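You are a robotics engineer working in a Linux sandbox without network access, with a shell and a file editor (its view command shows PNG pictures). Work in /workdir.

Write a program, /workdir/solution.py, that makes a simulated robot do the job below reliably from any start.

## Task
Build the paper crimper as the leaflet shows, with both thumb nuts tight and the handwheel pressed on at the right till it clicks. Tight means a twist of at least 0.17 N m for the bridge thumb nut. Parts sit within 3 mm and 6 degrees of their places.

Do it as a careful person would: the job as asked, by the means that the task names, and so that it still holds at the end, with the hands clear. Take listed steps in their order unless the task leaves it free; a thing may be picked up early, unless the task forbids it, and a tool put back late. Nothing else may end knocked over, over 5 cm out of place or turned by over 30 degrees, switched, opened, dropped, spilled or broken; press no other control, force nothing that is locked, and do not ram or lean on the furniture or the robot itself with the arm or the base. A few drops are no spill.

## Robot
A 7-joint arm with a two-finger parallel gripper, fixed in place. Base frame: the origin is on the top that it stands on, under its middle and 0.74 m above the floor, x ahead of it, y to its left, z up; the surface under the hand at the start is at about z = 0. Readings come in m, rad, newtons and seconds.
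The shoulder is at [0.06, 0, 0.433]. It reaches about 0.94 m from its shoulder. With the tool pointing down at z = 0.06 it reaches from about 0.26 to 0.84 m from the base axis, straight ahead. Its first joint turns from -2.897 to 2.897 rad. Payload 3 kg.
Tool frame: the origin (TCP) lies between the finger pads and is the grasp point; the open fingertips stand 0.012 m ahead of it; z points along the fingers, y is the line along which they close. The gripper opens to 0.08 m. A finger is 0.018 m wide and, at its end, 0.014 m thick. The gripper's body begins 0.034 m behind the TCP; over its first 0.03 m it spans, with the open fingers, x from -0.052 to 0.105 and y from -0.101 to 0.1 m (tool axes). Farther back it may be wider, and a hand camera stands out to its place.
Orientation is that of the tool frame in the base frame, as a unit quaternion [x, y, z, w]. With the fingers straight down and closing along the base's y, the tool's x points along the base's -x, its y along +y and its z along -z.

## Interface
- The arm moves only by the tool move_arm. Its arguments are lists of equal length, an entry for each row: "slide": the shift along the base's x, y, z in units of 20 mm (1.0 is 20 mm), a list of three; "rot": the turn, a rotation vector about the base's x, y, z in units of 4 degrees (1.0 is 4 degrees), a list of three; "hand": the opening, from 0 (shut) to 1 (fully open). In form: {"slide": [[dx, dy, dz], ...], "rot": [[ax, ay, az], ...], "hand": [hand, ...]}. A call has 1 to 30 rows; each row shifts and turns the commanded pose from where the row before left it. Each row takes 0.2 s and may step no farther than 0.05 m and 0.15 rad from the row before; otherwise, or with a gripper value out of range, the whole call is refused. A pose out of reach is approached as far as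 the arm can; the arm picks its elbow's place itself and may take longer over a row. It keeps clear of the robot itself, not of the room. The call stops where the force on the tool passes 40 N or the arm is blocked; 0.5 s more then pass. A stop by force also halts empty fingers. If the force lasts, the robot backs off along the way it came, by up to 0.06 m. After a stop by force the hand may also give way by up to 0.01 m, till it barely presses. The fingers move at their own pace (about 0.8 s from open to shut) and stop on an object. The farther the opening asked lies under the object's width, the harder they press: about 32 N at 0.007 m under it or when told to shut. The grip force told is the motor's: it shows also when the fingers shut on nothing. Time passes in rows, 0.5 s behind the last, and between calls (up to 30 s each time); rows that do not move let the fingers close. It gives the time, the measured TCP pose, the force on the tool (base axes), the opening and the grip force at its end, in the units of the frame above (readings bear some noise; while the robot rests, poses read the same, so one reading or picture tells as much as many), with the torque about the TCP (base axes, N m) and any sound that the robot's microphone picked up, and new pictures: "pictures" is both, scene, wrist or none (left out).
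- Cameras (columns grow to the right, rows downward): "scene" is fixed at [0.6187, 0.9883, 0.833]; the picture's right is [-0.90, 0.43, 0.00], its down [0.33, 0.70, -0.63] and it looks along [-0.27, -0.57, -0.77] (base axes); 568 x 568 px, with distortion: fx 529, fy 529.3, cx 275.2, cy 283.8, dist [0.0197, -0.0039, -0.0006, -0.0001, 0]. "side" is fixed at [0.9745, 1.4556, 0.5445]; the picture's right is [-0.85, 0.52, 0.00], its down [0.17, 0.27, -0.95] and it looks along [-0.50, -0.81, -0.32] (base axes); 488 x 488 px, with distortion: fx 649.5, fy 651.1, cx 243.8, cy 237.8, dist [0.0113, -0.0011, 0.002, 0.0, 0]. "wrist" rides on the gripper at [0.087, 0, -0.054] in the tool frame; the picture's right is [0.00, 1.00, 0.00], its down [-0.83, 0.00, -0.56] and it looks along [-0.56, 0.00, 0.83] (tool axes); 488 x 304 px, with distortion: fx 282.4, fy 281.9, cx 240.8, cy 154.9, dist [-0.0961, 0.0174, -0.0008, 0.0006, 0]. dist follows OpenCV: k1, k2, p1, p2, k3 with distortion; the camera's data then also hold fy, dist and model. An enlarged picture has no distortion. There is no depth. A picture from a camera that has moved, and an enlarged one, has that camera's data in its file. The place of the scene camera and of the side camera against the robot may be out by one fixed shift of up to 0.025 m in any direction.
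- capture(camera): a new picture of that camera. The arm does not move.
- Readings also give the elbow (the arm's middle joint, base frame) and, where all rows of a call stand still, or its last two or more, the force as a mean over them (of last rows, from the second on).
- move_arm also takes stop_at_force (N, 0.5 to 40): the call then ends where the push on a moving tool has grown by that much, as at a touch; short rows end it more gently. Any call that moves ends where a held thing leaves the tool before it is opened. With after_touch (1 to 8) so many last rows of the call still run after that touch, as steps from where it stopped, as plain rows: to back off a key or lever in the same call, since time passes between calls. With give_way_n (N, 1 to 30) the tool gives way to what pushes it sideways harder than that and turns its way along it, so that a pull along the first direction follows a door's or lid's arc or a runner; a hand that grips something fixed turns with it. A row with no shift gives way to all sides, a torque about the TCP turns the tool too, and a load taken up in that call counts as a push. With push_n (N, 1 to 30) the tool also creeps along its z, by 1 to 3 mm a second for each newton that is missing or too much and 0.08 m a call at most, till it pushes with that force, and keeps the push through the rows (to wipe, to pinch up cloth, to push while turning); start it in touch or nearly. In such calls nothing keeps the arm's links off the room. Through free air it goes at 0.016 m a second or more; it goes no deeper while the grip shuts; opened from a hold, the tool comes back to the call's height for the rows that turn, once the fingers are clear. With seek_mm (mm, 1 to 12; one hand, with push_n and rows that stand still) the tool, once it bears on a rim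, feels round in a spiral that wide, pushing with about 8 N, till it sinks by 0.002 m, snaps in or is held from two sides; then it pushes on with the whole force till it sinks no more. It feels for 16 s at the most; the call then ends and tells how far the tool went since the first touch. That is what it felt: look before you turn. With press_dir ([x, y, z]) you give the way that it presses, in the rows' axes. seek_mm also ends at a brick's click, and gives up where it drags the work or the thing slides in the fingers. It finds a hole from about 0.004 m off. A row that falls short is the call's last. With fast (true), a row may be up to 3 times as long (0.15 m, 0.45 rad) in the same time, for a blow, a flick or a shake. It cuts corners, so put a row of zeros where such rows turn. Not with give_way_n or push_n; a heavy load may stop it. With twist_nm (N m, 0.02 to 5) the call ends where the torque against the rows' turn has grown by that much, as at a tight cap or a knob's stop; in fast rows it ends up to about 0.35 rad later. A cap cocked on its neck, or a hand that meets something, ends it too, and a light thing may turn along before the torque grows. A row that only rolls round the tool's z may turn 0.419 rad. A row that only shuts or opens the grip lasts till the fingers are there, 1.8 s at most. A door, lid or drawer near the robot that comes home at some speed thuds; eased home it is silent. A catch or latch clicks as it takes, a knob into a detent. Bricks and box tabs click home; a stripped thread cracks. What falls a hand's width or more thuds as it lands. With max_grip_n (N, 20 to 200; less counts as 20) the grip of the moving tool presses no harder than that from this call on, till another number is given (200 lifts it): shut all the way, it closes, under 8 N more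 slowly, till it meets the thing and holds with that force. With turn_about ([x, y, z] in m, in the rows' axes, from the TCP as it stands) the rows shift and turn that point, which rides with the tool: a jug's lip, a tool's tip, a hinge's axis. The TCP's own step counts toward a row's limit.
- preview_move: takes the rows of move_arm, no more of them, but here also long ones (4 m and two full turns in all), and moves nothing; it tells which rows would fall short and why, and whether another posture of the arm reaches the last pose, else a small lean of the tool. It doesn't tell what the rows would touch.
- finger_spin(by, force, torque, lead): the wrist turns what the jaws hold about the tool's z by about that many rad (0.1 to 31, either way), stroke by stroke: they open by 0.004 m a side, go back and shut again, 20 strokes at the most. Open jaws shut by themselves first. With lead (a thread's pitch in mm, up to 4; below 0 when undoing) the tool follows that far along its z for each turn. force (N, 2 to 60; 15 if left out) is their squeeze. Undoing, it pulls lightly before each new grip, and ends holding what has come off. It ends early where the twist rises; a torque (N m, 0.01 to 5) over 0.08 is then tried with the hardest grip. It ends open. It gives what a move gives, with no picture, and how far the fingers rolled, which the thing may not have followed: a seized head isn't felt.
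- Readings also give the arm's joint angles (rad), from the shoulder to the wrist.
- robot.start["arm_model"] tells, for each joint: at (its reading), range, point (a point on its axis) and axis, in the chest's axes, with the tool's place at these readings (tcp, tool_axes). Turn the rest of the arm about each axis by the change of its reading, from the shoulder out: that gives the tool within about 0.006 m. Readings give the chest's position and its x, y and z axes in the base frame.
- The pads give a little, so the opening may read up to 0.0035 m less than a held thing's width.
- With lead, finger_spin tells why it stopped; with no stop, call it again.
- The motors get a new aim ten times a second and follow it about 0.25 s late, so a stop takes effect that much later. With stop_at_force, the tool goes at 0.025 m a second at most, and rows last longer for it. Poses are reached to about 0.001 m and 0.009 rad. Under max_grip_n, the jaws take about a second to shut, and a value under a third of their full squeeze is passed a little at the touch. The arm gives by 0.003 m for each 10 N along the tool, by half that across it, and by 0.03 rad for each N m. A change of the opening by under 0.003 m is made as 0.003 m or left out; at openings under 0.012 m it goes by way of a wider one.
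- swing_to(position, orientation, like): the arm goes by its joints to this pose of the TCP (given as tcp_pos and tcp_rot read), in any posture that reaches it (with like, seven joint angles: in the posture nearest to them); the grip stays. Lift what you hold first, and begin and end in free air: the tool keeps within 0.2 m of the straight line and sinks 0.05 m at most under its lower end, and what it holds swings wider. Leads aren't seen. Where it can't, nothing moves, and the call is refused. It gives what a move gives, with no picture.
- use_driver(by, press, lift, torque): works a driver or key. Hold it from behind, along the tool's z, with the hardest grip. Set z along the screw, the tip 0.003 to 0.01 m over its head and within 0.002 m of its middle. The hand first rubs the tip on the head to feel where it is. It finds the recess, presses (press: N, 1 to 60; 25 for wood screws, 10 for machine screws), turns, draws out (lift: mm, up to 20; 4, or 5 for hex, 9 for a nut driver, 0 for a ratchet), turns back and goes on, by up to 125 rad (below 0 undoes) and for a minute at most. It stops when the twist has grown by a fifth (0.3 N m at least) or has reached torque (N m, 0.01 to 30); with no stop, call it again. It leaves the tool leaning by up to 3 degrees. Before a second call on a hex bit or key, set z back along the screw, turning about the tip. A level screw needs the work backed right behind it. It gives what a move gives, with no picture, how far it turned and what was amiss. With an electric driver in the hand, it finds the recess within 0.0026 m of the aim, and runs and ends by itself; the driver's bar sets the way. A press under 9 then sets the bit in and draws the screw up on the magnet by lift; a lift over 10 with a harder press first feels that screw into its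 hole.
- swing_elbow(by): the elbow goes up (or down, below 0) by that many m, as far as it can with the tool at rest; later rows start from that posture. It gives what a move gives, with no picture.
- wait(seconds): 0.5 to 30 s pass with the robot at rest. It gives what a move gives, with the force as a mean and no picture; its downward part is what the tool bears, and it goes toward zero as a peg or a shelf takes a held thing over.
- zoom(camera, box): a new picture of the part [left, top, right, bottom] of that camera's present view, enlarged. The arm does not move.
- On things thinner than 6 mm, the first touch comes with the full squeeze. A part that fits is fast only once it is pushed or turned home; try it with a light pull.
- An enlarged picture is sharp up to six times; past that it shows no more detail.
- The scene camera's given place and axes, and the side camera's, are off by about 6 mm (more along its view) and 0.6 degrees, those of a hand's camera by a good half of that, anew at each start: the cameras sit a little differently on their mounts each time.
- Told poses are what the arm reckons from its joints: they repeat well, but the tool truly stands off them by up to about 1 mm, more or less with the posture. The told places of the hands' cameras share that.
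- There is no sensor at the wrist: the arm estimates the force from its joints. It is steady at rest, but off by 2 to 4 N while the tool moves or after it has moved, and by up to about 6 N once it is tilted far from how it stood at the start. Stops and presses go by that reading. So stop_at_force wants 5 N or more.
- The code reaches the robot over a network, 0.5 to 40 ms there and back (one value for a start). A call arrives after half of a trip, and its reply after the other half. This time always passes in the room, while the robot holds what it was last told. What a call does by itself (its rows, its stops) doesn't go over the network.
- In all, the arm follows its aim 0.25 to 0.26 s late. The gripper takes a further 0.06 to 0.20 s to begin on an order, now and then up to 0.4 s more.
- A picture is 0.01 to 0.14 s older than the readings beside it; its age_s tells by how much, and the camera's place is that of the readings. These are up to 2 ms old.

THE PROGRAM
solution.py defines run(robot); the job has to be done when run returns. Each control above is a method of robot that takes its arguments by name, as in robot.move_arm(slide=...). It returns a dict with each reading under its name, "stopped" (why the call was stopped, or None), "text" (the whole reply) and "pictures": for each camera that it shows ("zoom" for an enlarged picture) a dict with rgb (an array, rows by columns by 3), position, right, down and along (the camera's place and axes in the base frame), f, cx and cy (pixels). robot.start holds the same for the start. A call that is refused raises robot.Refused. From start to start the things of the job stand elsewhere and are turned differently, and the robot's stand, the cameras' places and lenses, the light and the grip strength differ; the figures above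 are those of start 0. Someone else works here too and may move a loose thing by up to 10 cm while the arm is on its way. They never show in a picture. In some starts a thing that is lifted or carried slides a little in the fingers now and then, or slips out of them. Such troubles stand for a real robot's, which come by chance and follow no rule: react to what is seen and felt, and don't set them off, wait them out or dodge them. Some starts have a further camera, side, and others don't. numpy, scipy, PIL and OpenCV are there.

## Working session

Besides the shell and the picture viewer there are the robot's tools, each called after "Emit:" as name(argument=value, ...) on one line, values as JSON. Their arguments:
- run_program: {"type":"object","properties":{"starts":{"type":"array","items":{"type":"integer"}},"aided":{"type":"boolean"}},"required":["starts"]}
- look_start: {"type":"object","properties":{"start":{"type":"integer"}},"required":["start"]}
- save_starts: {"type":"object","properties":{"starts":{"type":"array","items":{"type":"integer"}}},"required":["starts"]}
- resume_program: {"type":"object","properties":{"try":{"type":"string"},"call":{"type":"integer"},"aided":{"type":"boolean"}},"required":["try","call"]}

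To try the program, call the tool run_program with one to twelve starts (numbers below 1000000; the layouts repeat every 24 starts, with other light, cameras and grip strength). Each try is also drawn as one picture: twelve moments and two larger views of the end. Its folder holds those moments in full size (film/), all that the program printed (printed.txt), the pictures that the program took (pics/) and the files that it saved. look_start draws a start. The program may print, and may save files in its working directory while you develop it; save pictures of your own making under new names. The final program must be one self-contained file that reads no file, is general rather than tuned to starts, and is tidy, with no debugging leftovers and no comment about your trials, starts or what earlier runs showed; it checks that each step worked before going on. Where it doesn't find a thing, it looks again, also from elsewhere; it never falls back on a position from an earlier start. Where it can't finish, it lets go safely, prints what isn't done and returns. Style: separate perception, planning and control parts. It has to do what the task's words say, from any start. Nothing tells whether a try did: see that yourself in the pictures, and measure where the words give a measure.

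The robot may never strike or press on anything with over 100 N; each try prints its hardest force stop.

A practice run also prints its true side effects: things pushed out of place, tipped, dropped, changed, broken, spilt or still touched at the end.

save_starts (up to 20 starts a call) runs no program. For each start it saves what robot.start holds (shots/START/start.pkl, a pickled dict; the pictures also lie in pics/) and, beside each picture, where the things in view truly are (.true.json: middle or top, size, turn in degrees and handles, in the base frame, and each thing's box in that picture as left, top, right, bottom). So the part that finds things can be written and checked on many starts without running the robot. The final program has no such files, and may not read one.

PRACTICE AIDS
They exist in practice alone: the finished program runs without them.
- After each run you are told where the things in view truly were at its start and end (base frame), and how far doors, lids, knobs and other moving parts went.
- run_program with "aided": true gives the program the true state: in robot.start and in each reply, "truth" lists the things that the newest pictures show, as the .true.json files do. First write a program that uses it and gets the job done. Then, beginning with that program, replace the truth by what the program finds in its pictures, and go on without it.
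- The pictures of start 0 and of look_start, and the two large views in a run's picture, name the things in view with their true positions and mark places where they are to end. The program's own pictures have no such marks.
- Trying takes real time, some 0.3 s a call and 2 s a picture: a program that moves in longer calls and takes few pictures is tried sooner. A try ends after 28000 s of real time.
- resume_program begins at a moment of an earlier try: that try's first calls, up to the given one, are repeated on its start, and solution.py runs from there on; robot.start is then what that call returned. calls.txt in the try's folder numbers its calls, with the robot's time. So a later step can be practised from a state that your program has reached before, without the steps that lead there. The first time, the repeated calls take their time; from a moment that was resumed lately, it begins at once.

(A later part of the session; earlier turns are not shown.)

```bash
cd /workdir && sed -n 294,335p src/f_planning.py; cat src/g_control.py; cat tmp/syn.py
```

```text
        for room, height in itertools.product((0.025, 0.005), np.arange(lowest, 0.5, 0.03)):
            counts = [np.searchsorted(rungs[:, 2, 3], height) + 1 for rungs, _ in ladders]
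            (rise, up), (fall, down) = [(rungs[:count], postures[:count])
                                        for (rungs, postures), count in zip(ladders, counts)]
            across = np.linspace(up[-1], down[-1], int(np.abs(up[-1] - down[-1]).max() / 0.04) + 2)
            halfway = [(part[1:] + part[:-1]) / 2 for part in (up, down)]
            postures = np.vstack([across, up, down, *halfway])
            tools = self.kinematics.forward(postures)[0]
            from_ends = np.linalg.norm(tools[:, None, :3, 3] - [start[:3, 3], goal[:3, 3]], axis=2)
            needed = np.minimum((at_ends + 6 * room * from_ends).min(1), room)
            needed[:len(across)] = np.maximum(needed[:len(across)], 0.012)
            needed_by_arm = min(elbow_room, ARM_ROOM + room)
            if ((self.clearance(tools, boxes, obstacles, 0.03) >= needed).all()
                    and self.elbow_room(postures, obstacles).min() > needed_by_arm):
                swings = self.swings(up[-1], down[-1])
                ends = [*self.kinematics.forward(swings)[0][:-1], fall[-1]]
                return Route(list(rise[1:]), list(zip(ends, swings)), list(fall[-2::-1]))
        return None

    def parking(self, joints, eye):
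        """Tool poses in which the arm hides little of the mat from a camera, the best first."""
        tools = np.array([turned(UP, bearing) @ pose((radius, 0, height)) @ POINTING_DOWN
                          for bearing, radius, height
                          in grid(spread(120, 15), (0.42, 0.55), (0.36, 0.48))])
        postures, strain = self.kinematics.solve(tools)
        hands = (tools[:, None] @ PALM_BOXES.poses)[..., :3, 3]
        bulk = np.hstack([self.kinematics.skeleton(postures), hands, tools[:, None, :3, 3]])
        rays = unit(np.insert(spots_on(self.world.mat, 0.08, 0.04), 2, 0, axis=1) - eye)
        misses = np.linalg.norm(np.cross((bulk - eye)[:, :, None], rays), axis=-1).min(1)
        travel = np.abs(postures - joints)[:, :4].max(1)
        costs = strain + 20 * (misses < 0.11).mean(1) + 0.3 * travel
        roomy = hand_boxes(FULL_OPENING).gap(tools, self.world.obstacles(), 0.1) > 0.06
        return [tools[index] for index in np.argsort(costs) if roomy[index]]

    def viewpoints(self, joints, boxes, mount, thing, distance):
        """Tool poses from which the wrist camera sees a thing, the handiest first."""
        pitches, tools, costs = {20: 0, 0: 0.3, 35: 0.6, 50: 2, -15: 2}, [], []
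        for yaw, pitch, stretch in itertools.product(range(0, 360, 20), pitches, (1, 1.3, 1.7)):
            tool = turned(UP, yaw) @ POINTING_DOWN @ turned(AXIS_Y, pitch)
            aim = carry(tool @ mount, UP * distance * stretch)
            tools.append(shifted(tool, thing.middle - aim))
            costs.append(pitches[pitch] + 1.5 * (stretch - 1))
# ================================================================================================
# Control: the arm
# ================================================================================================

class Arm:
    """Moves the arm and keeps its latest readings."""

    def __init__(self, robot):
        self.robot = robot
        self.asked = FULL_OPENING
        self.heard = ""           # the sounds since they were last forgotten
        self.read(robot.start)

    def read(self, reply):
        self.tool = pose(reply["tcp_pos"], Rotation.from_quat(reply["tcp_rot"]).as_rotvec())
        self.joints = np.array(reply["joint angles"])
        self.opening, self.squeeze = reply["gripper_width"], reply["grasp_force"]
        self.force = np.array(reply["ft_force"])
        self.stopped = reply["stopped"]
        self.heard += str(reply.get("heard") or "")

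    def rows(self, steps):
        return {"slide": (steps[:, :3] / 0.02).tolist(),
                "rot": (steps[:, 3:] / np.radians(4)).tolist(),
                "hand": [self.asked / FULL_OPENING] * len(steps)}

    def steps_through(self, poses):
        poses = np.array([self.tool, *poses])
        return difference(poses[:-1], poses[1:])

    def move(self, steps, **options):
        """Makes these steps, a row for each. Tells whether nothing stopped it."""
        try:
            self.read(self.robot.move_arm(**self.rows(steps), pictures="none", **options))
        except self.robot.Refused as refusal:
            raise Setback(f"a move was refused: {refusal}") from refusal
        return not self.stopped

    def can_reach(self, *poses):
        preview = self.robot.preview_move(**self.rows(self.steps_through(poses)))
        return "fall short" not in preview["text"]

    def swing(self, tool, joints):
        """Goes by the joints to this pose and posture. Tells whether the robot agreed to."""
        orientation = Rotation.from_matrix(tool[:3, :3]).as_quat()
        try:
            self.read(self.robot.swing_to(position=tool[:3, 3].tolist(), like=joints.tolist(),
                                          orientation=orientation.tolist()))
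        except self.robot.Refused:
            return False
        return True

    def follow(self, poses, **options):
        """Goes through these poses, a row for each. Tells whether nothing stopped it."""
        while poses:
            count = int(np.ceil(len(poses) / np.ceil(len(poses) / 27)))
            rows = (between(self.tool, poses[0], 0.049, 0.149) + poses[1:count])[:30]
            if not self.move(self.steps_through(rows), **options):
                return False
            poses = poses[count:]
        return True

    def glide(self, *stations, step=0.012, **options):
        """Goes straight through these poses."""
        legs = zip((self.tool, *stations), stations)
        return self.follow([tool for leg in legs for tool in between(*leg, step, 0.06)], **options)

    def settle(self, goal):
        """Takes out what is left between the tool and a pose that it has come to."""
        distance, angle = apart(self.tool, goal)
        there = distance < 0.25 * MM and angle < 0.3
        return there or self.follow(between(self.tool, goal, 0.01, 0.05) + [goal])

    def spin(self, angle, twist):
        """Screws in what stands between the jaws. Tells whether it met this twist on the way."""
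        lead = THREAD_PITCH / MM
        self.read(self.robot.finger_spin(by=angle, force=60, torque=twist, lead=lead))
        return "torque asked for" in str(self.stopped)

    def push(self, shift, **options):
        """Shifts the aim in small steps, whether or not the tool can follow."""
        count = int(np.linalg.norm(shift) / (1.5 * MM)) + 1
        return self.move(np.tile([*shift / count, 0, 0, 0], (count, 1)), **options)

    def seek(self, direction):
        """Feels round for an opening with what the tool holds, and lets it sink in gently."""
        self.move(np.zeros((3, 6)), push_n=10, seek_mm=4, press_dir=direction.tolist())

    def grip(self, opening):
        self.asked = min(opening, FULL_OPENING)
        for _ in range(3):
            before = self.opening
            self.move(np.zeros((2, 6)))
            there = abs(self.opening - self.asked) < 1.5 * MM or not opening and self.squeeze > 20
            if there or abs(self.opening - before) < 0.5 * MM:
                break


class Pilot:
    """Takes the hand, and what it holds, along the planner's routes."""

    def __init__(self, arm, world, planner):
        self.arm, self.world, self.planner = arm, world, planner
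        self.held = None          # the thing in the jaws, with its pose in the tool frame
        self.width = None         # how wide that thing is between the jaws

    def boxes(self):
        hand = hand_boxes(max(self.arm.opening, self.arm.asked))
        return hand if self.held is None else hand + self.held.kind.boxes.placed(self.held.pose)

    def check(self, arrived=True):
        """After a move: is the held part still there, and was the way free?"""
        if self.held is not None and ("left the tool" in str(self.arm.stopped)
                                      or self.arm.opening < self.width - 6 * MM):
            name, self.held = self.held.kind.name, None
            self.world.stray = self.arm.tool[:3, 3]
            self.arm.grip(self.width + PLAY)
            raise Setback(f"the {name} has left the jaws")
        if not arrived:
            self.world.stray = self.arm.tool[:3, 3]
            height = max(self.planner.least_height, self.arm.tool[2, 3])
            self.planner.least_height = min(height + 0.06, 0.35)
            raise Setback("the arm has met something")

    def try_travel(self, goal):
        """Goes to this pose if there is a clear way, and tells whether there was."""
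        route = self.planner.route(self.arm.joints, goal, self.boxes())
        if route is None:
            return False
        self.check(self.arm.glide(*route.rise, step=0.045))
        for tool, joints in route.swings:
            before = self.arm.tool, self.arm.joints
            if not self.arm.swing(tool, joints):
                return False
            self.check()
            if self.arm.stopped:
                self.arm.swing(*before)
                self.check(arrived=False)
        if route.fall and not self.planner.has_room(self.arm.joints, route.fall):
            return False
        self.check(self.arm.glide(*route.fall, *route.fall[-1:], step=0.045))
        return apart(self.arm.tool, goal)[0] < 5 * MM

    def can_go_on(self, *poses):
        """Whether the arm can go through these poses, from the posture that it has come to."""
        return self.planner.has_room(self.arm.joints, poses) and self.arm.can_reach(*poses)

    def travel(self, *goals):
        """Goes to the first of these poses that it can get to."""
        for _ in range(2):
            if any(map(self.try_travel, goals[:10])):
                return
            self.rise()
        raise Setback("there is no clear way")

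    def rise(self):
        """Takes the hand a little way up, out of a tight place."""
        self.arm.glide(shifted(self.arm.tool, UP * 0.03), stop_at_force=15)

    def retreat(self):
        """Draws the empty hand back along its fingers."""
        self.check(self.arm.glide(self.arm.tool @ pose((0, 0, -0.04))))


import os; os.environ['OMP_NUM_THREADS']='1'; os.environ['OPENBLAS_NUM_THREADS']='1'
import glob,sys,pickle,time,io,contextlib,copy
_src=''.join(open(f).read() for f in sorted(glob.glob('/workdir/src/[a-z]_*.py')))
open(f'/workdir/tmp/_syn.py','w').write(_src); exec(compile(_src,'/workdir/tmp/_syn.py','exec'))
MATS=pickle.load(open('/workdir/tmp/mats.pkl','rb'))
def make(seed):
    r=np.random.default_rng(seed); i=r.integers(24); start=pickle.load(open(f'/workdir/shots/{i}/start.pkl','rb'))
    M=shifted(MATS[i],(*r.uniform(-.015,.015,2),0))@turned(UP,r.uniform(-2,2))
    W=World(); W.mat=M
    W.frame=Thing(assembly(0),M@pose((r.uniform(-.02,.07),r.uniform(-.09,.09),MAT_TOP))@turned(UP,r.uniform(0,360)))
    W.leaflet=Thing(LEAFLET,M@pose((r.uniform(-.05,.09) if i!=9 else -.107,r.uniform(.29,.36),0))@turned(UP,r.uniform(-8,14)),doubt=4*MM)
    def put(k,x,y,yaw,floor): return Thing(k,M@pose((x,y,0))@lying(k,k.rests[0],yaw,floor))
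    W.loose=[put(DRIVE_ROLLER,.228,.11,r.uniform(-2,2),.010),put(TOP_ROLLER,-.22,.11,0,.010),put(BRIDGE,-.2,-.08,0,.0135),put(WHEEL,.276,-.08,r.choice([0,180]),.009)]
    for k,s in ((FEED_PLATE,1),(NUT,1),(NUT,-1),(BEARING,1),(BEARING,-1),(PRESSURE,1),(PRESSURE,-1)):
        while True:
            x=s*r.uniform(.2 if k is NUT else .02,.365); y=r.uniform(*{NUT:(-.065,.155),FEED_PLATE:(-.145,.2)}.get(k,(-.175,.2)))
            if r.random()<.5 and abs(y)>.14: continue
            t=put(k,x,y,r.uniform(0,360),MAT_TOP if abs(y)<.165 else 0); rad=np.hypot(*t.middle[:2])
            if not .214<rad<.89 or np.linalg.norm((t.middle-W.frame.middle)[:2])<.115: continue
            if t.middle[0]<.17 and -.14<t.middle[1]<.23: continue
            if k.boxes.gap(t.pose[None],W.obstacles(),.03)[0]>.01: break
        W.loose.append(t)
    return start,W,i
class FArm(Arm):
    def __init__(s,robot):
        Arm.__init__(s,robot); s.K=Kinematics(robot.start); s.K.low-=.05; s.K.high+=.05; s.K.low[2],s.K.high[2]=-1.6,1.6; s.next=0
    def go(s,q,T):
        q2,st=s.K.solve(T[None],q,6)
        if not np.isfinite(st[0]): q2,st=s.K.solve(T[None],q,32)
        return q2[0],np.isfinite(st[0])
    def follow(s,poses,**o):
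        for T in poses[2::3]+poses[-1:]:
            s.joints,ok=s.go(s.joints,T); s.tool=T if ok else s.K.forward(s.joints[None])[0][0]
        s.heard+='snap'*('stop_at_force' in o and o['stop_at_force']==14 and s.b.world.done==10)
        return True
    def move(s,steps,**o): return True
    def can_reach(s,*poses):
        q=s.joints
        for T in poses:
            q,ok=s.go(q,T)
            if not ok: return False
        return True
    def swing(s,T,q): s.joints,s.tool=q,T; return True
    def spin(s,a,t): return True
    def grip(s,o): s.asked=min(o,FULL_OPENING); s.opening=s.asked if o else s.next
class FScout(Scout):
    def prepare(s):
        s.park(); s.bare()
    def bare(s):
        W=s.world; cell=4*MM; local=grid(spread(MAT_HALF[0]+cell,cell),spread(MAT_HALF[1]+cell,cell),[MAT_TOP]); P=carry(W.mat,local)
        blue=(W.obstacles().grown(UP*.02).distances(P).min(1)>.004)&(np.abs(local[:,:2])<MAT_HALF).all(1)
        blue=blue.astype(np.uint8).reshape(len(np.unique(local[:,0])),-1)
        room=cv2.distanceTransform(blue,cv2.DIST_L2,5).ravel()*cell; W.bare=np.column_stack([P[:,:2],room])[room>.02][::3]
    def survey(s): s.park(); s.world.stray=None; s.bare()
    def look_further(s,kind):
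        if s.world.stray is None: yield
        s.survey(); yield
        s.world.strikes.clear(); yield
    def inspect(s,t):
        for _ in s.circle(t,max(.17,2.8*t.kind.shape.radius),2): t.doubt=0.; return 1
        print('no viewpoint',t.kind.name)
    def review(s,t,v): pass
    def measure_held(s): return True
    def measure_frame(s): return True
    def seat_gap(s,step): return 0. if s.b.put_in else np.inf
class FB(Builder):
    def __init__(s,start,W):
        class R: pass
        R.start=start; s.arm,s.world=FArm(R),W; s.planner=Planner(start,W); s.pilot=Pilot(s.arm,W,s.planner); s.scout=FScout(R,s.pilot); s.offered=False
        s.arm.b=s.scout.b=s; s.put_in=False; s.n=0; s.ev=[]
    def take(s,t,p): s.arm.next=p.width; s.n+=1; Builder.take(s,t,p)
    def withdraw(s,step): s.put_in=True; Builder.withdraw(s,step)
    def do(s,step): s.step=step; Builder.do(s,step); s.put_in=False
    def rake(s,t,v):
        s.arm.next=0; n=len(s.planner.failures); r=Builder.rake(s,t,v)
        if r:
            back=s.arm.tool@pose((0,0,.04)); d=(back-s.planner.failures[n])[:3,3]*(1,1,0)*.8; t.pose=shifted(t.pose,d); print('raked',t.kind.name)
        return r
def one(seed,quiet=True):
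    start,W,i=make(seed); b=FB(start,W); t0=time.process_time(); out=io.StringIO()
    with contextlib.redirect_stdout(out) if quiet else contextlib.nullcontext():
        with suppress(Setback): b.build()
    msgs=[l.replace('Setback: ','') for l in out.getvalue().split('\n') if l]
    extra=''
    if W.done<11:
        k=STEPS[W.done].kind; extra=f"FAIL {W.done} {k.name} at {[np.round(t.middle[:2]*1e3).tolist() for t in W.loose if t.kind is k]} frame {np.round(W.frame.middle[:2]*1e3)} {heading(W.frame.pose[:3,0]):.0f}"
    print(seed,f'L{i} takes {b.n} {time.process_time()-t0:.0f}s',extra,{m:msgs.count(m) for m in msgs} or '',flush=True)
    return b
if __name__=='__main__':
    ATTEMPTS=5
    for seed in ([int(a) for a in sys.argv[1:]] if len(sys.argv)!=2 or ':' not in sys.argv[1] else range(*map(int,sys.argv[1].split(':')))): one(seed)
```

```bash
cd /workdir && cat src/e_world.py src/h_scout.py
```

```text
# ================================================================================================
# Perception: the cameras, and what is known of the bench
# ================================================================================================

class Eyes:
    """The cameras, with what has been learnt of their mounts and colours."""

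    def __init__(self, robot, tool):
        self.robot = robot
        self.lenses = robot.start["pictures"]
        self.corrections = {name: np.eye(4) for name in self.lenses}
        self.mat_colours = {}
        self.told_mount = inverse(tool) @ camera_pose(self.lenses["wrist"])

    @property
    def mount(self):
        """The wrist camera in the tool frame."""
        return self.told_mount @ self.corrections["wrist"]

    def whole(self, name):
        picture = self.robot.capture(camera=name)["pictures"][name]
        if name not in self.mat_colours:
            mask = blue_mask(picture["rgb"])
            if mask.sum() < 3000:
                raise Setback(f"the {name} camera doesn't see the mat")
            self.mat_colours[name] = np.median(logarithm(picture["rgb"])[mask], axis=0)
        return View.of(picture, self.corrections[name], self.mat_colours[name])

    def enlarged(self, name, corner, far_corner):
        size = np.array(self.lenses[name]["rgb"].shape[1::-1])
        half = np.clip((far_corner - corner) / 2, size / 12, size / 2)
        middle = np.clip((corner + far_corner) / 2, half, size - half)
        box = [int(value) for value in (*(middle - half), *(middle + half))]
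        picture = self.robot.zoom(camera=name, box=box)["pictures"]["zoom"]
        return View.of(picture, self.corrections[name], self.mat_colours[name])

    def close_up(self, tool, points, margin):
        """The wrist camera's picture of these points and a margin (in m) around them."""
        lens = self.lenses["wrist"]
        whole = View(lens["rgb"], tool @ self.mount, lens["f"], (lens["cx"], lens["cy"]), None)
        pixels, depths = whole.project(points)
        margins = margin * whole.focal / np.maximum(depths, 0.05)[:, None]
        corners = [(pixels - margins).min(0), (pixels + margins).max(0)]
        return self.enlarged("wrist", *np.clip(corners, 0, whole.size))

    def mosaic(self, name, whole, points):
        """A fixed camera's picture, sharpened by enlarged tiles wherever it shows the points."""
        side = 0.4 * whole.size[0]
        pixels = whole.project(points)[0]
        pixels = pixels[whole.shows(pixels, 0)]
        tiles = []
        while len(pixels) > 0.01 * len(points) and len(tiles) < 8:
            starts = np.linspace(0, whole.size[0] - side, 13)
            corners = grid(starts, starts)
            inside = (np.abs(pixels - corners[:, None] - side / 2) < side / 2 - 3).all(2)
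            best = (inside @ (1 / np.maximum(inside.sum(0), 1))).argmax()
            tiles.append(self.enlarged(name, corners[best], corners[best] + side))
            pixels = pixels[~inside[best]]
        return whole.sharpened(tiles) if tiles else whole


@dataclass(eq=False)
class Thing:
    kind: Kind
    pose: np.ndarray
    quality: float = 1.0      # how sure it is that the thing is there
    doubt: float = 0.0        # how far its place may be off

    @property
    def middle(self):
        return carry(self.pose, self.kind.shape.middle)

    @property
    def corners(self):
        return carry(self.pose, self.kind.shape.corners)

    def overlaps(self, other):
        mine, theirs = (thing.kind.boxes.placed(thing.pose) for thing in (self, other))
        return min(mine.distances(other.middle).min(), theirs.distances(self.middle).min()) < 2 * MM


class World:
    """Where the things on the bench are, as far as the cameras have shown it."""

    def __init__(self):
        self.mat = self.leaflet = self.frame = None
        self.done = 0                 # how many of the steps are done
        self.loose = []
        self.ruled_out = []           # what a close look showed not to be there
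        self.strikes = []             # things that the jaws didn't get, once for each time
        self.stray = None             # the place from which a part has gone, till it is looked for
        self.bare = np.zeros((0, 3))  # places on the mat, with the radius that is free around them

    def things(self, apart_from=None):
        return [thing for thing in (self.frame, self.leaflet, *self.loose)
                if thing not in (None, apart_from)]

    def blockers(self, apart_from=None):
        """What can hide things from a camera."""
        return [(PLINTH_BODY, np.eye(4)), (RAIL_BODY, self.mat),
                *[(thing.kind.shape, thing.pose) for thing in self.things(apart_from)]]

    def obstacles(self, apart_from=None):
        """What the hand has to keep clear of, beside the mat and the table."""
        boxes = PLINTH_BOXES + (STAND_BOXES + SURROUNDINGS).placed(self.mat)
        if self.leaflet is None:
            boxes += LEAFLET_STRIP.placed(self.mat)
        for thing in self.things(apart_from):
            boxes += thing.kind.boxes.grown(thing.doubt).placed(thing.pose)
        return boxes

    @contextmanager
    def without(self, things):
        """Leaves these loose things out for a while, to plan as if they were gone."""
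        loose, self.loose = self.loose, [thing for thing in self.loose if thing not in things]
        try:
            yield
        finally:
            self.loose = loose

    def neighbours(self, thing, radius):
        """The other loose things near a thing, the nearest first."""
        distances = {other: np.linalg.norm(other.middle - thing.middle) for other in self.loose}
        return [other for other in sorted(self.loose, key=distances.get)
                if other is not thing and distances[other] < radius]

    def steps_left(self, kind):
        return [step for step in STEPS[self.done:] if step.kind is kind]

    def leads(self, kind):
        """Where things of this kind seem to be, the likeliest first. Two strikes put one out."""
        leads = [thing for thing in self.loose
                 if thing.kind is kind and sum(map(thing.overlaps, self.strikes)) < 2]
        return sorted(leads, key=lambda thing: -thing.quality)

    def rule_out(self, thing):
        self.loose.remove(thing)
        self.ruled_out.append(thing)
        self.stray = thing.middle

    def note_step_done(self):
        self.strikes.clear()
        self.done += 1
        self.frame.kind = assembly(self.done)
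        self.loose = [thing for thing in self.loose if self.steps_left(thing.kind)]

    def off_mat(self, place):
        return (np.abs(carry(inverse(self.mat), place)[:2]) - MAT_HALF).max()

    def floors(self, thing):
        """The heights on which a thing may rest where it is."""
        frame = self.frame.kind.boxes.placed(self.frame.pose)
        if frame.distances(thing.middle * (1, 1, 0.01)).min() < 0.01:
            return [MAT_TOP, MAT_TOP + FRAME_FLOOR]
        outside = self.off_mat(thing.middle)
        on_mat = sorted({MAT_TOP, MAT_TOP + thing.kind.stand})
        return [0.0] * int(outside > -0.012) + on_mat * int(outside < 0.012)

    def likelihood(self, kind, placing):
        """Parts are mostly on the mat, and mostly upright."""
        return ((1 - 0.3 * ramp(self.off_mat(placing[:3, 3]), 0.03, 0.12))
                * (1 - 0.15 * (kind.tilt(placing) > 25)))

    def read_bench(self, view):
        """Finds the mat and the leaflet in a fixed camera's picture."""
        mat = find_mat(view)
        if mat is None:
            raise Setback("the mat isn't seen")
        leaflet = find_leaflet(view, mat)
        self.leaflet = None if leaflet is None else Thing(LEAFLET, leaflet, doubt=0.018)
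        behind = np.zeros(3) if leaflet is None else leaflet[:3, 3]
        self.mat = mat if carry(inverse(mat), behind)[1] > 0 else mat @ HALF_TURN

    def read_frame(self, view, spots, doubt):
        """Searches a picture for the frame, and tells whether it is there."""
        kind = assembly(self.done)
        fits = [found for found in search(view, kind, spots, places=2) if found.support > 0.4]
        if fits:
            found = fits[0].pose
            place = view.ground(view.project(found[None, :3, 3])[0], MAT_TOP)[0]
            level = pose(place) @ turned(UP, heading(found[:3, 0]))
            self.frame = Thing(kind, level, doubt=doubt)
        return bool(fits)

    def read_parts(self, view, kind, spots, floor=MAT_TOP):
        """Searches a picture for loose parts of a kind."""
        wanted = len(self.steps_left(kind))
        fits = search(view, kind, spots, self.blockers(), wanted + 2, floor)
        leads = [Thing(kind, found.pose, found.quality * self.likelihood(kind, found.pose), 3 * MM)
                 for found in fits]
        for lead in sorted(leads, key=lambda thing: -thing.quality):
            known = self.things() + [thing for thing in self.ruled_out if thing.kind is kind]
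            enough = 0.3 if len(self.leads(kind)) < wanted else 0.7
            if lead.quality > enough and not any(map(lead.overlaps, known)):
                self.loose.append(lead)

    def read_all_parts(self, view):
        """Searches a fixed camera's picture anew for all the parts that are still wanted."""
        self.loose, self.stray = [], None
        for kind in filter(self.steps_left, PART_KINDS):
            self.read_parts(view, kind, spots_on(self.mat, 0.1, search_step(kind)))

    def read_bare_places(self, view):
        cell = 4 * MM
        local = grid(spread(MAT_HALF[0] + cell, cell), spread(MAT_HALF[1] + cell, cell), [MAT_TOP])
        points = carry(self.mat, local)
        blue = view.read(view.colours["blue"], view.project(points)[0]) > 0.3
        blue = blue.astype(np.uint8).reshape(len(np.unique(local[:, 0])), -1)
        room = cv2.distanceTransform(cv2.medianBlur(blue, 3), cv2.DIST_L2, 5).ravel() * cell
        self.bare = np.column_stack([points[:, :2], room])[room > 0.02][::3]


# ================================================================================================
# Looking: perception that moves the arm
# ================================================================================================

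class Scout:
    """Brings the cameras to bear, and keeps what is known of the bench up to date."""

    def __init__(self, robot, pilot):
        self.pilot, self.arm = pilot, pilot.arm
        self.world, self.planner = pilot.world, pilot.planner
        self.eyes = Eyes(robot, self.arm.tool)

    def blockers(self, apart_from=None):
        tool, held = self.arm.tool, self.pilot.held
        blockers = self.world.blockers(apart_from)
        blockers += [(FINGER_BODY, tool @ finger) for finger in finger_poses(self.arm.opening)]
        if held not in (None, apart_from):
            blockers.append((held.kind.shape, tool @ held.pose))
        return blockers

    def close_up(self, points, margin):
        return self.eyes.close_up(self.arm.tool, points, margin)

    def park(self):
        """Takes the arm out of the scene camera's way, and clear of the work."""
        eye = self.eyes.lenses["scene"]["position"]
        self.pilot.travel(*self.planner.parking(self.arm.joints, np.array(eye)))

    def viewpoints(self, thing, distance):
        return self.planner.viewpoints(self.arm.joints, self.pilot.boxes(), self.eyes.mount,
                                       thing, distance)

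    def circle(self, thing, distance, count):
        """Shows a thing to the wrist camera from up to count sides, with a pause at each."""
        visited = []
        for tool in self.viewpoints(thing, distance)[:50]:
            fresh = len(visited) < count and all(apart(tool, other)[1] > 50 for other in visited)
            if fresh and self.pilot.try_travel(tool):
                visited.append(tool)
                yield tool

    # -- The cameras and the frame -----------------------------------------------------------------

    def prepare(self):
        """Finds the bench, the frame and the parts, and learns how the cameras really sit."""
        world = self.world
        if world.mat is not None:
            self.park()
        first = self.eyes.whole("scene")
        world.read_bench(first)
        self.spot_frame(first, 0.03)
        first_seen, spots = world.frame.pose, spots_around(world.frame.middle, 0.13, FRAME)
        if not any(world.read_frame(self.eyes.whole("wrist"), spots, 3 * MM)
                   for _ in self.circle(world.frame, 0.32, 3)):
            raise Setback("the frame isn't found")
        self.calibrate_wrist()
        self.park()
        whole, sharp = self.calibrate_scene(first_seen)
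        world.read_bench(whole)
        if world.leaflet is not None:
            self.measure_leaflet()
        world.read_all_parts(sharp)
        world.read_bare_places(sharp)

    def spot_frame(self, view, doubt):
        spots = spots_on(self.world.mat, 0.12, search_step(FRAME))
        if not self.world.read_frame(view, spots, doubt):
            raise Setback("the frame isn't seen")

    def confirm_frame(self):
        """Asks the scene camera whether the frame has been moved, and if so where to."""
        known = self.world.frame
        self.park()
        self.spot_frame(self.eyes.whole("scene"), 3 * MM)
        distance, angle = apart(known.pose, self.world.frame.pose)
        if distance < 6 * MM and angle < 4:
            self.world.frame = known

    def measure_frame(self):
        """Looks where the frame stands exactly, and tells whether that could be made out."""
        frame = self.world.frame
        view = self.close_up(frame.corners, 0)
        prior = stiffness((3, 3, 0.4), (0.15, 0.15, 1.5))
        found = refit_frame(view, frame.kind, frame.pose, prior, self.blockers(frame),
                            3 * MM + frame.doubt)
        seen = found.support > 0.45 and found.seen > 0.15
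        if seen:
            frame.pose, frame.doubt = found.pose, 0.0
        return seen

    def measure_leaflet(self):
        """Looks where the leaflet stands exactly, so that the arm may work close to it."""
        leaflet = self.world.leaflet
        facing = (leaflet.pose @ LEAFLET_FACE)[:3, 2]
        tools = [tool for tool in self.viewpoints(leaflet, 0.38)
                 if (tool @ self.eyes.mount)[:3, 2] @ facing < -0.7]
        for _ in itertools.islice(filter(self.pilot.try_travel, tools[:12]), 3):
            found = refit_leaflet(self.eyes.whole("wrist"), leaflet.pose)
            if found is not None:
                leaflet.pose, leaflet.doubt = found, 4 * MM
                return

    def calibrate_wrist(self):
        """Learns how the wrist camera really sits, from looks at the frame from several sides."""
        frame = self.world.frame
        choices = self.viewpoints(frame, 0.23)[:45]
        chosen = choices[:1]
        while 0 < len(chosen) < 6:
            angles = [min(apart(tool, other)[1] for other in chosen) for tool in choices]
            chosen.append(choices[np.argmax(angles)])
        rolls = self.planner.kinematics.solve(np.array(chosen))[0][:, 6]
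        order = np.argsort(rolls * np.sign(rolls.mean() - self.arm.joints[6]))
        shots = [(self.close_up(frame.corners, 0.01), self.blockers(frame))
                 for index in order if self.pilot.try_travel(chosen[index])]
        correction, frame.pose = calibrate_on_frame(shots, frame.pose)
        self.eyes.corrections["wrist"] = self.eyes.corrections["wrist"] @ correction
        frame.doubt = 0.0

    def scene_views(self):
        """The scene camera's picture, as it comes and sharpened over the mat."""
        whole = self.eyes.whole("scene")
        spots = np.insert(spots_on(self.world.mat, 0.06, 0.02), 2, 0.02, axis=1)
        return whole, self.eyes.mosaic("scene", whole, spots)

    def calibrate_scene(self, first_seen):
        """Learns how the scene camera really sits, from the frame and the mat. Gives its views."""
        whole, sharp = self.scene_views()
        free = stiffness((50, 50, 50), (2, 2, 2))
        frame, mat = catch_frame(sharp, first_seen, []), find_mat(whole)
        if frame.quality < 0.4 or mat is None:
            raise Setback("the frame isn't where it was")
        sightings = [(sharp, 0, frame), (whole, 1, fit([whole], MAT, mat, free, slack=0.02))]
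        things = [(self.world.frame.pose, stiffness((0.5, 0.5, 0.5), (0.1, 0.1, 0.3))),
                  (mat, stiffness((100, 100, 0.3), (0.05, 0.05, 5)))]
        correction, _ = calibrate(sightings, things, stiffness((20, 20, 20), (0.7, 0.7, 0.7)),
                                  (1e-4, 1e-4))
        self.eyes.corrections["scene"] = self.eyes.corrections["scene"] @ correction
        sharp.camera = whole.camera = whole.camera @ correction
        return whole, sharp

    # -- The parts -------------------------------------------------------------------------------

    def survey(self):
        self.park()
        sharp = self.scene_views()[1]
        self.world.read_all_parts(sharp)
        self.world.read_bare_places(sharp)

    def look_further(self, kind):
        """Looks for parts of a kind in ever more thorough ways, with a pause after each."""
        world, lost_at = self.world, self.world.stray
        if lost_at is None:
            yield
            lost_at = world.frame.middle if world.stray is None else world.stray
        self.survey()
        yield
        world.ruled_out.clear()
        places = carry(world.mat, grid(spread(0.44, 0.22), spread(0.18, 0.18), [0]))
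        places = [world.frame.pose[:3, 3], *places]
        for place in sorted(places, key=lambda place: np.linalg.norm((place - lost_at)[:2])):
            on_frame = np.linalg.norm((place - world.frame.middle)[:2]) < 0.03
            target = world.frame if on_frame else Thing(kind, pose(place + 0.02 * UP))
            for _ in self.circle(target, 0.3, 3 if on_frame else 1):
                view = self.eyes.whole("wrist")
                world.read_parts(view, kind, spots_around(place, 0.2, kind))
                if on_frame:
                    world.read_parts(view, kind, spots_around(place, 0.1, kind),
                                     MAT_TOP + FRAME_FLOOR)
                yield
        world.strikes.clear()
        yield

    def locate(self, kind):
        """Finds a part of this kind. Gives it, and a close view of it."""
        for _ in self.look_further(kind):
            for thing in self.world.leads(kind):
                view = self.inspect(thing)
                if view is not None:
                    return thing, view
        raise Setback(f"no {kind.name} is found")

    def inspect(self, thing):
        """Looks closely at a loose part. Gives the view, or None if the part isn't there."""
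        kind, floors = thing.kind, self.world.floors(thing)
        for _ in self.circle(thing, max(0.17, 2.8 * kind.shape.radius), 2):
            view, blockers = self.close_up(thing.corners, 0.03), self.blockers(thing)
            found = identify(view, kind, thing.pose, floors, blockers)
            if found.convincing:
                thing.pose, thing.doubt = found.pose, 0.0
                return view
        self.world.rule_out(thing)
        return None

    def review(self, thing, view):
        """Looks at an inspected part once more from where the hand is, and refines its pose."""
        kind, floors, blockers = thing.kind, self.world.floors(thing), self.blockers(thing)
        views = [view, self.close_up(thing.corners, 0.012)]
        found = refit_loose(views, kind, thing.pose, floors, blockers)
        found = best_of(kind, [found, *reversals(views, kind, found, floors, blockers)])
        if judge(views[1:], kind, found.pose, blockers).quality < 0.35:
            self.world.strikes.append(thing)
            raise Setback(f"the {kind.name} isn't where it was")
        thing.pose = found.pose

    def measure_held(self):
        """Looks how the part sits in the jaws. Tells whether what shows of it could be made out."""
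        held, tool = self.pilot.held, self.arm.tool
        view, blockers = self.close_up(carry(tool, held.corners), 8 * MM), self.blockers(held)
        if judge([view], held.kind, tool @ held.pose, blockers).seen < 0.35:
            return True
        found = refit_held(view, held.kind, tool, held.pose, blockers)
        if found.quality > 0.35:
            held.pose = inverse(tool) @ found.pose
        return found.quality > 0.35

    def seat_gap(self, step):
        """Looks how far a step's part is from its seat: inf unless it is as good as set in.

        A part that sticks farther out counts as a loose one from then on."""
        world, kind, stuck = self.world, step.kind, []
        allowed = {NUT: 2.5 + step.short, WHEEL: 0}.get(kind, 2.5) * MM
        part = Thing(kind, world.frame.pose @ step.seat)
        for _ in itertools.chain([None], self.circle(part, 0.17, 3)):
            view = self.close_up(part.corners, 0.015)
            found = refit_seated(view, step, world.frame.pose, self.blockers())
            if found.quality > SURE and found.seen > 0.25:
                distance, angle = kind.mismatch(found.pose, world.frame.pose @ step.seat)
                if distance < allowed and angle < 5:
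                    return distance
                stuck.append(Thing(kind, found.pose, 2.0))
            self.measure_frame()
        world.loose += [thing for thing in stuck[-1:] if not any(map(thing.overlaps, world.loose))]
        return np.inf
```

```bash
cd /workdir && cat tmp/ed.py tmp/feas2.py; grep -n ARM_ROOM src/*.py; cat dev/drop.py; cat dev/tail.py | head -120
```

```text
def path(f): return '/workdir/' + (f if '.' in f else f'src/{f}.py')
def sub(f, a, b):
    f = path(f); s = open(f).read(); assert s.count(a) == 1, (f, a[:60], s.count(a)); open(f, 'w').write(s.replace(a, b))
def between(f, a, b, new):
    f = path(f); s = open(f).read(); i = s.index(a); j = s.index(b, i) if b else len(s); open(f, 'w').write(s[:i] + new + s[j:])
from syn import *
def desc2(T): return f"yaw{heading(T[:3,1]):.0f} p{np.degrees(np.arcsin(T[2,0])):.0f} r{np.degrees(np.arcsin(T[2,1])):.0f} at{np.round(T[:3,3]*1e3)}"
for seed,n in ((24,7),(36,8),(141,9),(91,10),(30,10),(158,10)):
    start,W,i=make(seed); P=Planner(start,W); step=STEPS[n]; W.done=n; W.frame.kind=assembly(n); W.loose=[]
    g=grips_of(step.kind); g=g[g.best_of_families(g.costs,.012)]
    seats,c=P.seat_costs(step,g,.6*MM); c=c+g.costs
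    print('==',seed,n,np.isfinite(c).sum(),'frame in mat',np.round(carry(inverse(W.mat),W.frame.pose[:3,3])*1e3),round(heading((inverse(W.mat)@W.frame.pose)[:3,0])),'leaf',np.round(carry(inverse(W.mat),W.leaflet.pose[:3,3])*1e3))
    for k in cheapest(c.ravel(),3):
        s,j=np.unravel_index(k,c.shape); way=np.array([W.frame.pose@st@g.tools[j] for st in step.stations(seats[s])])
        q,st=P.kinematics.solve(way); q1,st1=P.kinematics.solve(way,q[-1])
        print('  ',desc2(way[-1]),'c',c[s,j].round(1),'strain',st.round(1),st1.round(1),'gap',(hand_boxes(g.widths[j]).gap(way,W.obstacles(),.03)*1e3).round(),'elb',(P.elbow_room(q,W.obstacles())*1e3).round(),q[-1].round(2))
src/f_planning.py:8:ARM_ROOM = 7 * MM         # between the arm's links and anything else
src/f_planning.py:254:        return self.elbow_room(postures, self.world.obstacles()).min() > ARM_ROOM
src/f_planning.py:287:        if not np.isfinite(strain[0]) or self.elbow_room(goal_joints, obstacles)[0] < ARM_ROOM:
src/f_planning.py:305:            needed_by_arm = min(elbow_room, ARM_ROOM + room)
src/f_planning.py:368:            cramped = np.where(room < ARM_ROOM, np.inf, 3 * ramp(room, 0.035, ARM_ROOM))
src/f_planning.py:381:        return np.isfinite(strain).all() and self.elbow_room(postures, obstacles).min() > ARM_ROOM
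import random
def DEV(robot):
    rnd = random.Random(int(abs(robot.start['tcp_pos'][0]) * 1e4) + SEED)
    left = {k: 1 for k in PART_KINDS if rnd.random() < CHANCE}
    _swing = Arm.swing; B = [None]
    _init = Builder.__init__
    def init(s, r): _init(s, r); B[0] = s
    Builder.__init__ = init
    def swing(arm, tool, joints):
        p = B[0].pilot
        if p.held is not None and left.get(p.held.kind):
            left[p.held.kind] -= 1
            share = rnd.choice([0, 0.15, 0.3, 0.5, 0.7])
            q = arm.joints + (joints - arm.joints) * share; K = B[0].planner.kinematics
            if share: _swing(arm, K.forward(q[None])[0][0], q)
            nxt = K.forward((q + (joints - q) * 0.2)[None])[0][0]
            d = unit(nxt[:3, 3] - arm.tool[:3, 3]) * rnd.choice([0.002, 0.01, 0.02])
            print(f"DROP {p.held.kind.name} at {np.round(arm.tool[:3, 3], 3)} share {share} v{np.linalg.norm(d) * 5:.2f}")
            arm.asked = min(p.width + 0.012, 0.08); arm.move(np.tile([*d, 0, 0, 0], (3, 1))); arm.grip(0)
            arm.stopped = 'left the tool'
            return True
        return _swing(arm, tool, joints)
    Arm.swing = swing
    _run(robot)
SEED, CHANCE = 1, 0.6


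# ---------------- DEV ONLY ----------------
import pickle, time, sys, os, traceback
KN = {k.name: k for k in PART_KINDS + [FRAME, MAT, LEAFLET]}; LEAFLET_BODY = LEAFLET.shape
class _Pick(pickle.Pickler):
    def persistent_id(s, o):
        if isinstance(o, Kind): return ('k', o.name) if KN[o.name] is o else ('a', next(n for n in range(12) if assembly(n) is o))
        if isinstance(o, Step): return ('s', STEPS.index(o))
        if isinstance(o, Spy): return ('r', 0)
        if isinstance(o, type) and o.__name__ in globals() and globals()[o.__name__] is o: return ('c', o.__name__)
        if isinstance(o, Body):
            for n, k in KN.items():
                if k.shape is o: return ('b', n)
            for n, v in globals().items():
                if v is o: return ('c', n)
            return ('as', next(n for n in range(12) if assembly(n).shape is o))
    def reducer_override(s, o):
        if isinstance(o, View): return View, (o.rgb, o.camera, o.focal, o.centre, o.mat_colour)
        return NotImplemented
class _Unpick(pickle.Unpickler):
    def persistent_load(s, p):
        return {'k': lambda n: KN[n], 's': lambda i: STEPS[i], 'r': lambda _: SPY[0], 'c': lambda n: globals()[n], 'b': lambda n: KN[n].shape, 'a': assembly, 'as': lambda n: assembly(n).shape}[p[0]](p[1])
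def dump(o, f):
    with open(f, 'wb') as h: _Pick(h).dump(o)
def undump(f):
    with open(f, 'rb') as h: return _Unpick(h).load()
SPY = [None]; SW = []; FITS = []
class Spy:
    def __init__(s, r): s.r = r; s.start = r.start; s.Refused = r.Refused; s.n = 0; s.log = []; s.truth = r.start.get('truth'); s.t = 0; s.q = np.array(r.start['joint angles'])
    def __getattr__(s, name):
        def call(**kw):
            s.n += 1
            try: o = getattr(s.r, name)(**kw)
            except s.Refused as e:
                print(f'  #{s.n} REFUSED {name} {e}'); s.log.append((name, kw, str(e))); raise
            s.log.append((name, kw, {k: v for k, v in o.items() if k != 'pictures'}))
            if o.get('truth'): s.truth = o['truth']
            if name == 'swing_to': SW.append((round(o['time_s'] - s.t, 1), round(np.abs(np.array(o['joint angles']) - s.q).max(), 2), round(np.abs(np.array(o['joint angles']) - kw['like']).max(), 2)))
            s.t = o.get('time_s', s.t); s.q = np.array(o.get('joint angles', s.q))
            extra = [l for l in o['text'].split('\n') if not any(l.strip().startswith(k) for k in ('time_s', 'tcp_', 'ft_', 'gripper_w', 'grasp_f', 'joint', 'elbow', 'chest', 'mean force', 'every row', 'hardest', 'stops so far', 'joints allow', 'stopped'))]
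            if name not in ('zoom', 'capture') and (extra or o['stopped']):
                print(f"  #{s.n} {name} {({k: v for k, v in kw.items() if k not in ('slide', 'rot', 'hand', 'pictures', 'position', 'like', 'orientation')})} z{o.get('tcp_pos', [0]*3)[2]} f{o.get('ft_force')} w{o.get('gripper_width')} {('tz%s q7 %s' % (o['ft_torque'][2], o['joint angles'][6])) if 'twist_nm' in kw else ''} {str(o['stopped']).replace('stopped in ', '')[:42]} {' '.join(extra)[:300]}")
            return o
        return call
def _wrap_fit(name):
    f = globals()[name]
    def g(*a, **k):
        t0 = time.time(); r = f(*a, **k)
        views = a[0] if isinstance(a[0], list) else [a[0]]
        kind = a[1].kind if name == 'refit_seated' else a[1]
        ref = a[2] @ a[1].seat if name == 'refit_seated' else a[2] @ a[3] if name == 'refit_held' else a[2]
        axes = a[2] if name in ('refit_held', 'refit_seated') else np.eye(4)
        d = difference(ref, r.pose); d[:3] = carry(r.pose, kind.shape.middle) - carry(ref, kind.shape.middle)
        d = np.r_[d[:3] @ axes[:3, :3] * 1e3, np.degrees(d[3:] @ axes[:3, :3])]
        print(f"  #{SPY[0].n} [{len(FITS)}] {name[6:]} {kind.name.split()[-1]} q{r.quality:.2f} (s{r.support:.2f} c{r.colour:.2f} v{r.seen:.2f} e{r.explained:.0f}) d{' '.join(f'{x:.1f}' for x in d)}" + (f" at {np.round(carry(r.pose, kind.shape.middle) * 1e3, 1)}" + f" up{np.round(r.pose[2, :3], 1)}" if name == 'refit_loose' else ''))
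        blockers = [x for x in a if isinstance(x, list) and x and isinstance(x[0], tuple)]
        FITS.append((name, views, kind, r.pose, blockers[0] if blockers else [], a))
        return r
    globals()[name] = g
IDS = []
_identify = identify
def identify(*a):
    r = _identify(*a); kind = a[1]; m = carry(r.pose, kind.shape.middle); tr = ''
    if SPY[0].truth:
        ts = [t for t in SPY[0].truth if kind.name.split()[-1] in t['name'].split()[-1] and kind.name.split()[-2:][0] in t['name']]
        if ts:
            t = min(ts, key=lambda t: np.linalg.norm(m - t['centre'])); tr = f"truth off {np.round((m - t['centre']) * 1e3)} tilt {t.get('tilt')} yaw {t.get('yaw')}"
    print(f"  #{SPY[0].n} ID{len(IDS)} {kind.name} q{r.quality:.2f} up{np.round(r.pose[2, :3], 1)} hd{heading(r.pose[:3, 0]):.0f} {tr}")
    IDS.append((a, r.pose, SPY[0].truth)); return r
def calib_report(b):
    sc = [1e3] * 3 + [57.3] * 3
    print('  calib wrist', np.round(difference(np.eye(4), b.eyes.corrections['wrist']) * sc, 2), 'scene', np.round(difference(np.eye(4), b.eyes.corrections['scene']) * sc, 1), 'frame', np.round(b.world.frame.middle * 1e3, 1), round(heading(b.world.frame.pose[:3, 0]), 1))
for _n in ('refit_frame', 'refit_loose', 'refit_held', 'refit_seated'): _wrap_fit(_n)
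def _wrap_method(name, show=lambda *a: ''):
    cls = Builder if hasattr(Builder, name) else Scout
    f = getattr(cls, name)
    def g(self, *a, **k):
        print(f"#{SPY[0].n} t{SPY[0].t:.0f} {name} {show(self, *a)}")
        if name == 'do' and a[0] is STEPS[0]: calib_report(self.scout)
        if name in ('do', 'tighten', 'enter'): dump((self, name, a), f'state_{SPY[0].n}.pkl')
        try: return f(self, *a, **k)
        except Setback: raise
        except Exception:
            if name in ('do', 'prepare', 'finish'): print(' ' + traceback.format_exc().replace('\n', '\n '))
            raise
    setattr(cls, name, g)
def desc(T): return f"p{np.degrees(np.arcsin(T[2,0])):.0f} r{np.degrees(np.arcsin(T[2,1])):.0f}"
_wrap_method('do', lambda s, st: f'===== {STEPS.index(st)} {st.kind.name}')
_wrap_method('take', lambda s, th, p, *r: f"{th.kind.name} {desc(p.tool)} w{p.width*1e3:.0f} {np.round(carry(p.in_hand, np.array(th.kind.waist) * MM)[::2] * 1e3)} c{p.cost:.1f}")
for _n in ('put_down', 'survey', 'confirm_frame', 'tighten', 'enter', 'prepare', 'finish'): _wrap_method(_n)
_run = run
def run(robot):
    SPY[0] = Spy(robot); t0 = time.time(); out = sys.stdout; sys.stdout = open('dev.txt', 'w', buffering=1)
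    try: DEV(SPY[0])
    except BaseException as e: print(' ' + traceback.format_exc().replace('\n', '\n ')); print('EXC', repr(e))
    import resource; print('MB', resource.getrusage(0).ru_maxrss >> 10, 'calls', SPY[0].n, 'sim', SPY[0].t, 'cpu', round(time.process_time()), 'wall', round(time.time() - t0))
    sys.stdout.close(); sys.stdout = out
    print(''.join(l[:150] for l in open('dev.txt') if l[0] not in ' #')[-900:])
    pickle.dump(SW, open('sw.pkl', 'wb')); dump(FITS, 'fits.pkl'); dump(IDS, 'ids.pkl'); pickle.dump(SPY[0].log, open('log.pkl', 'wb'))
def DEV(robot): _run(robot)
def resumed(robot, path):
    b, name, a = undump(path); b.arm.read(robot.start); print('resumed', name); return b, name, a
```

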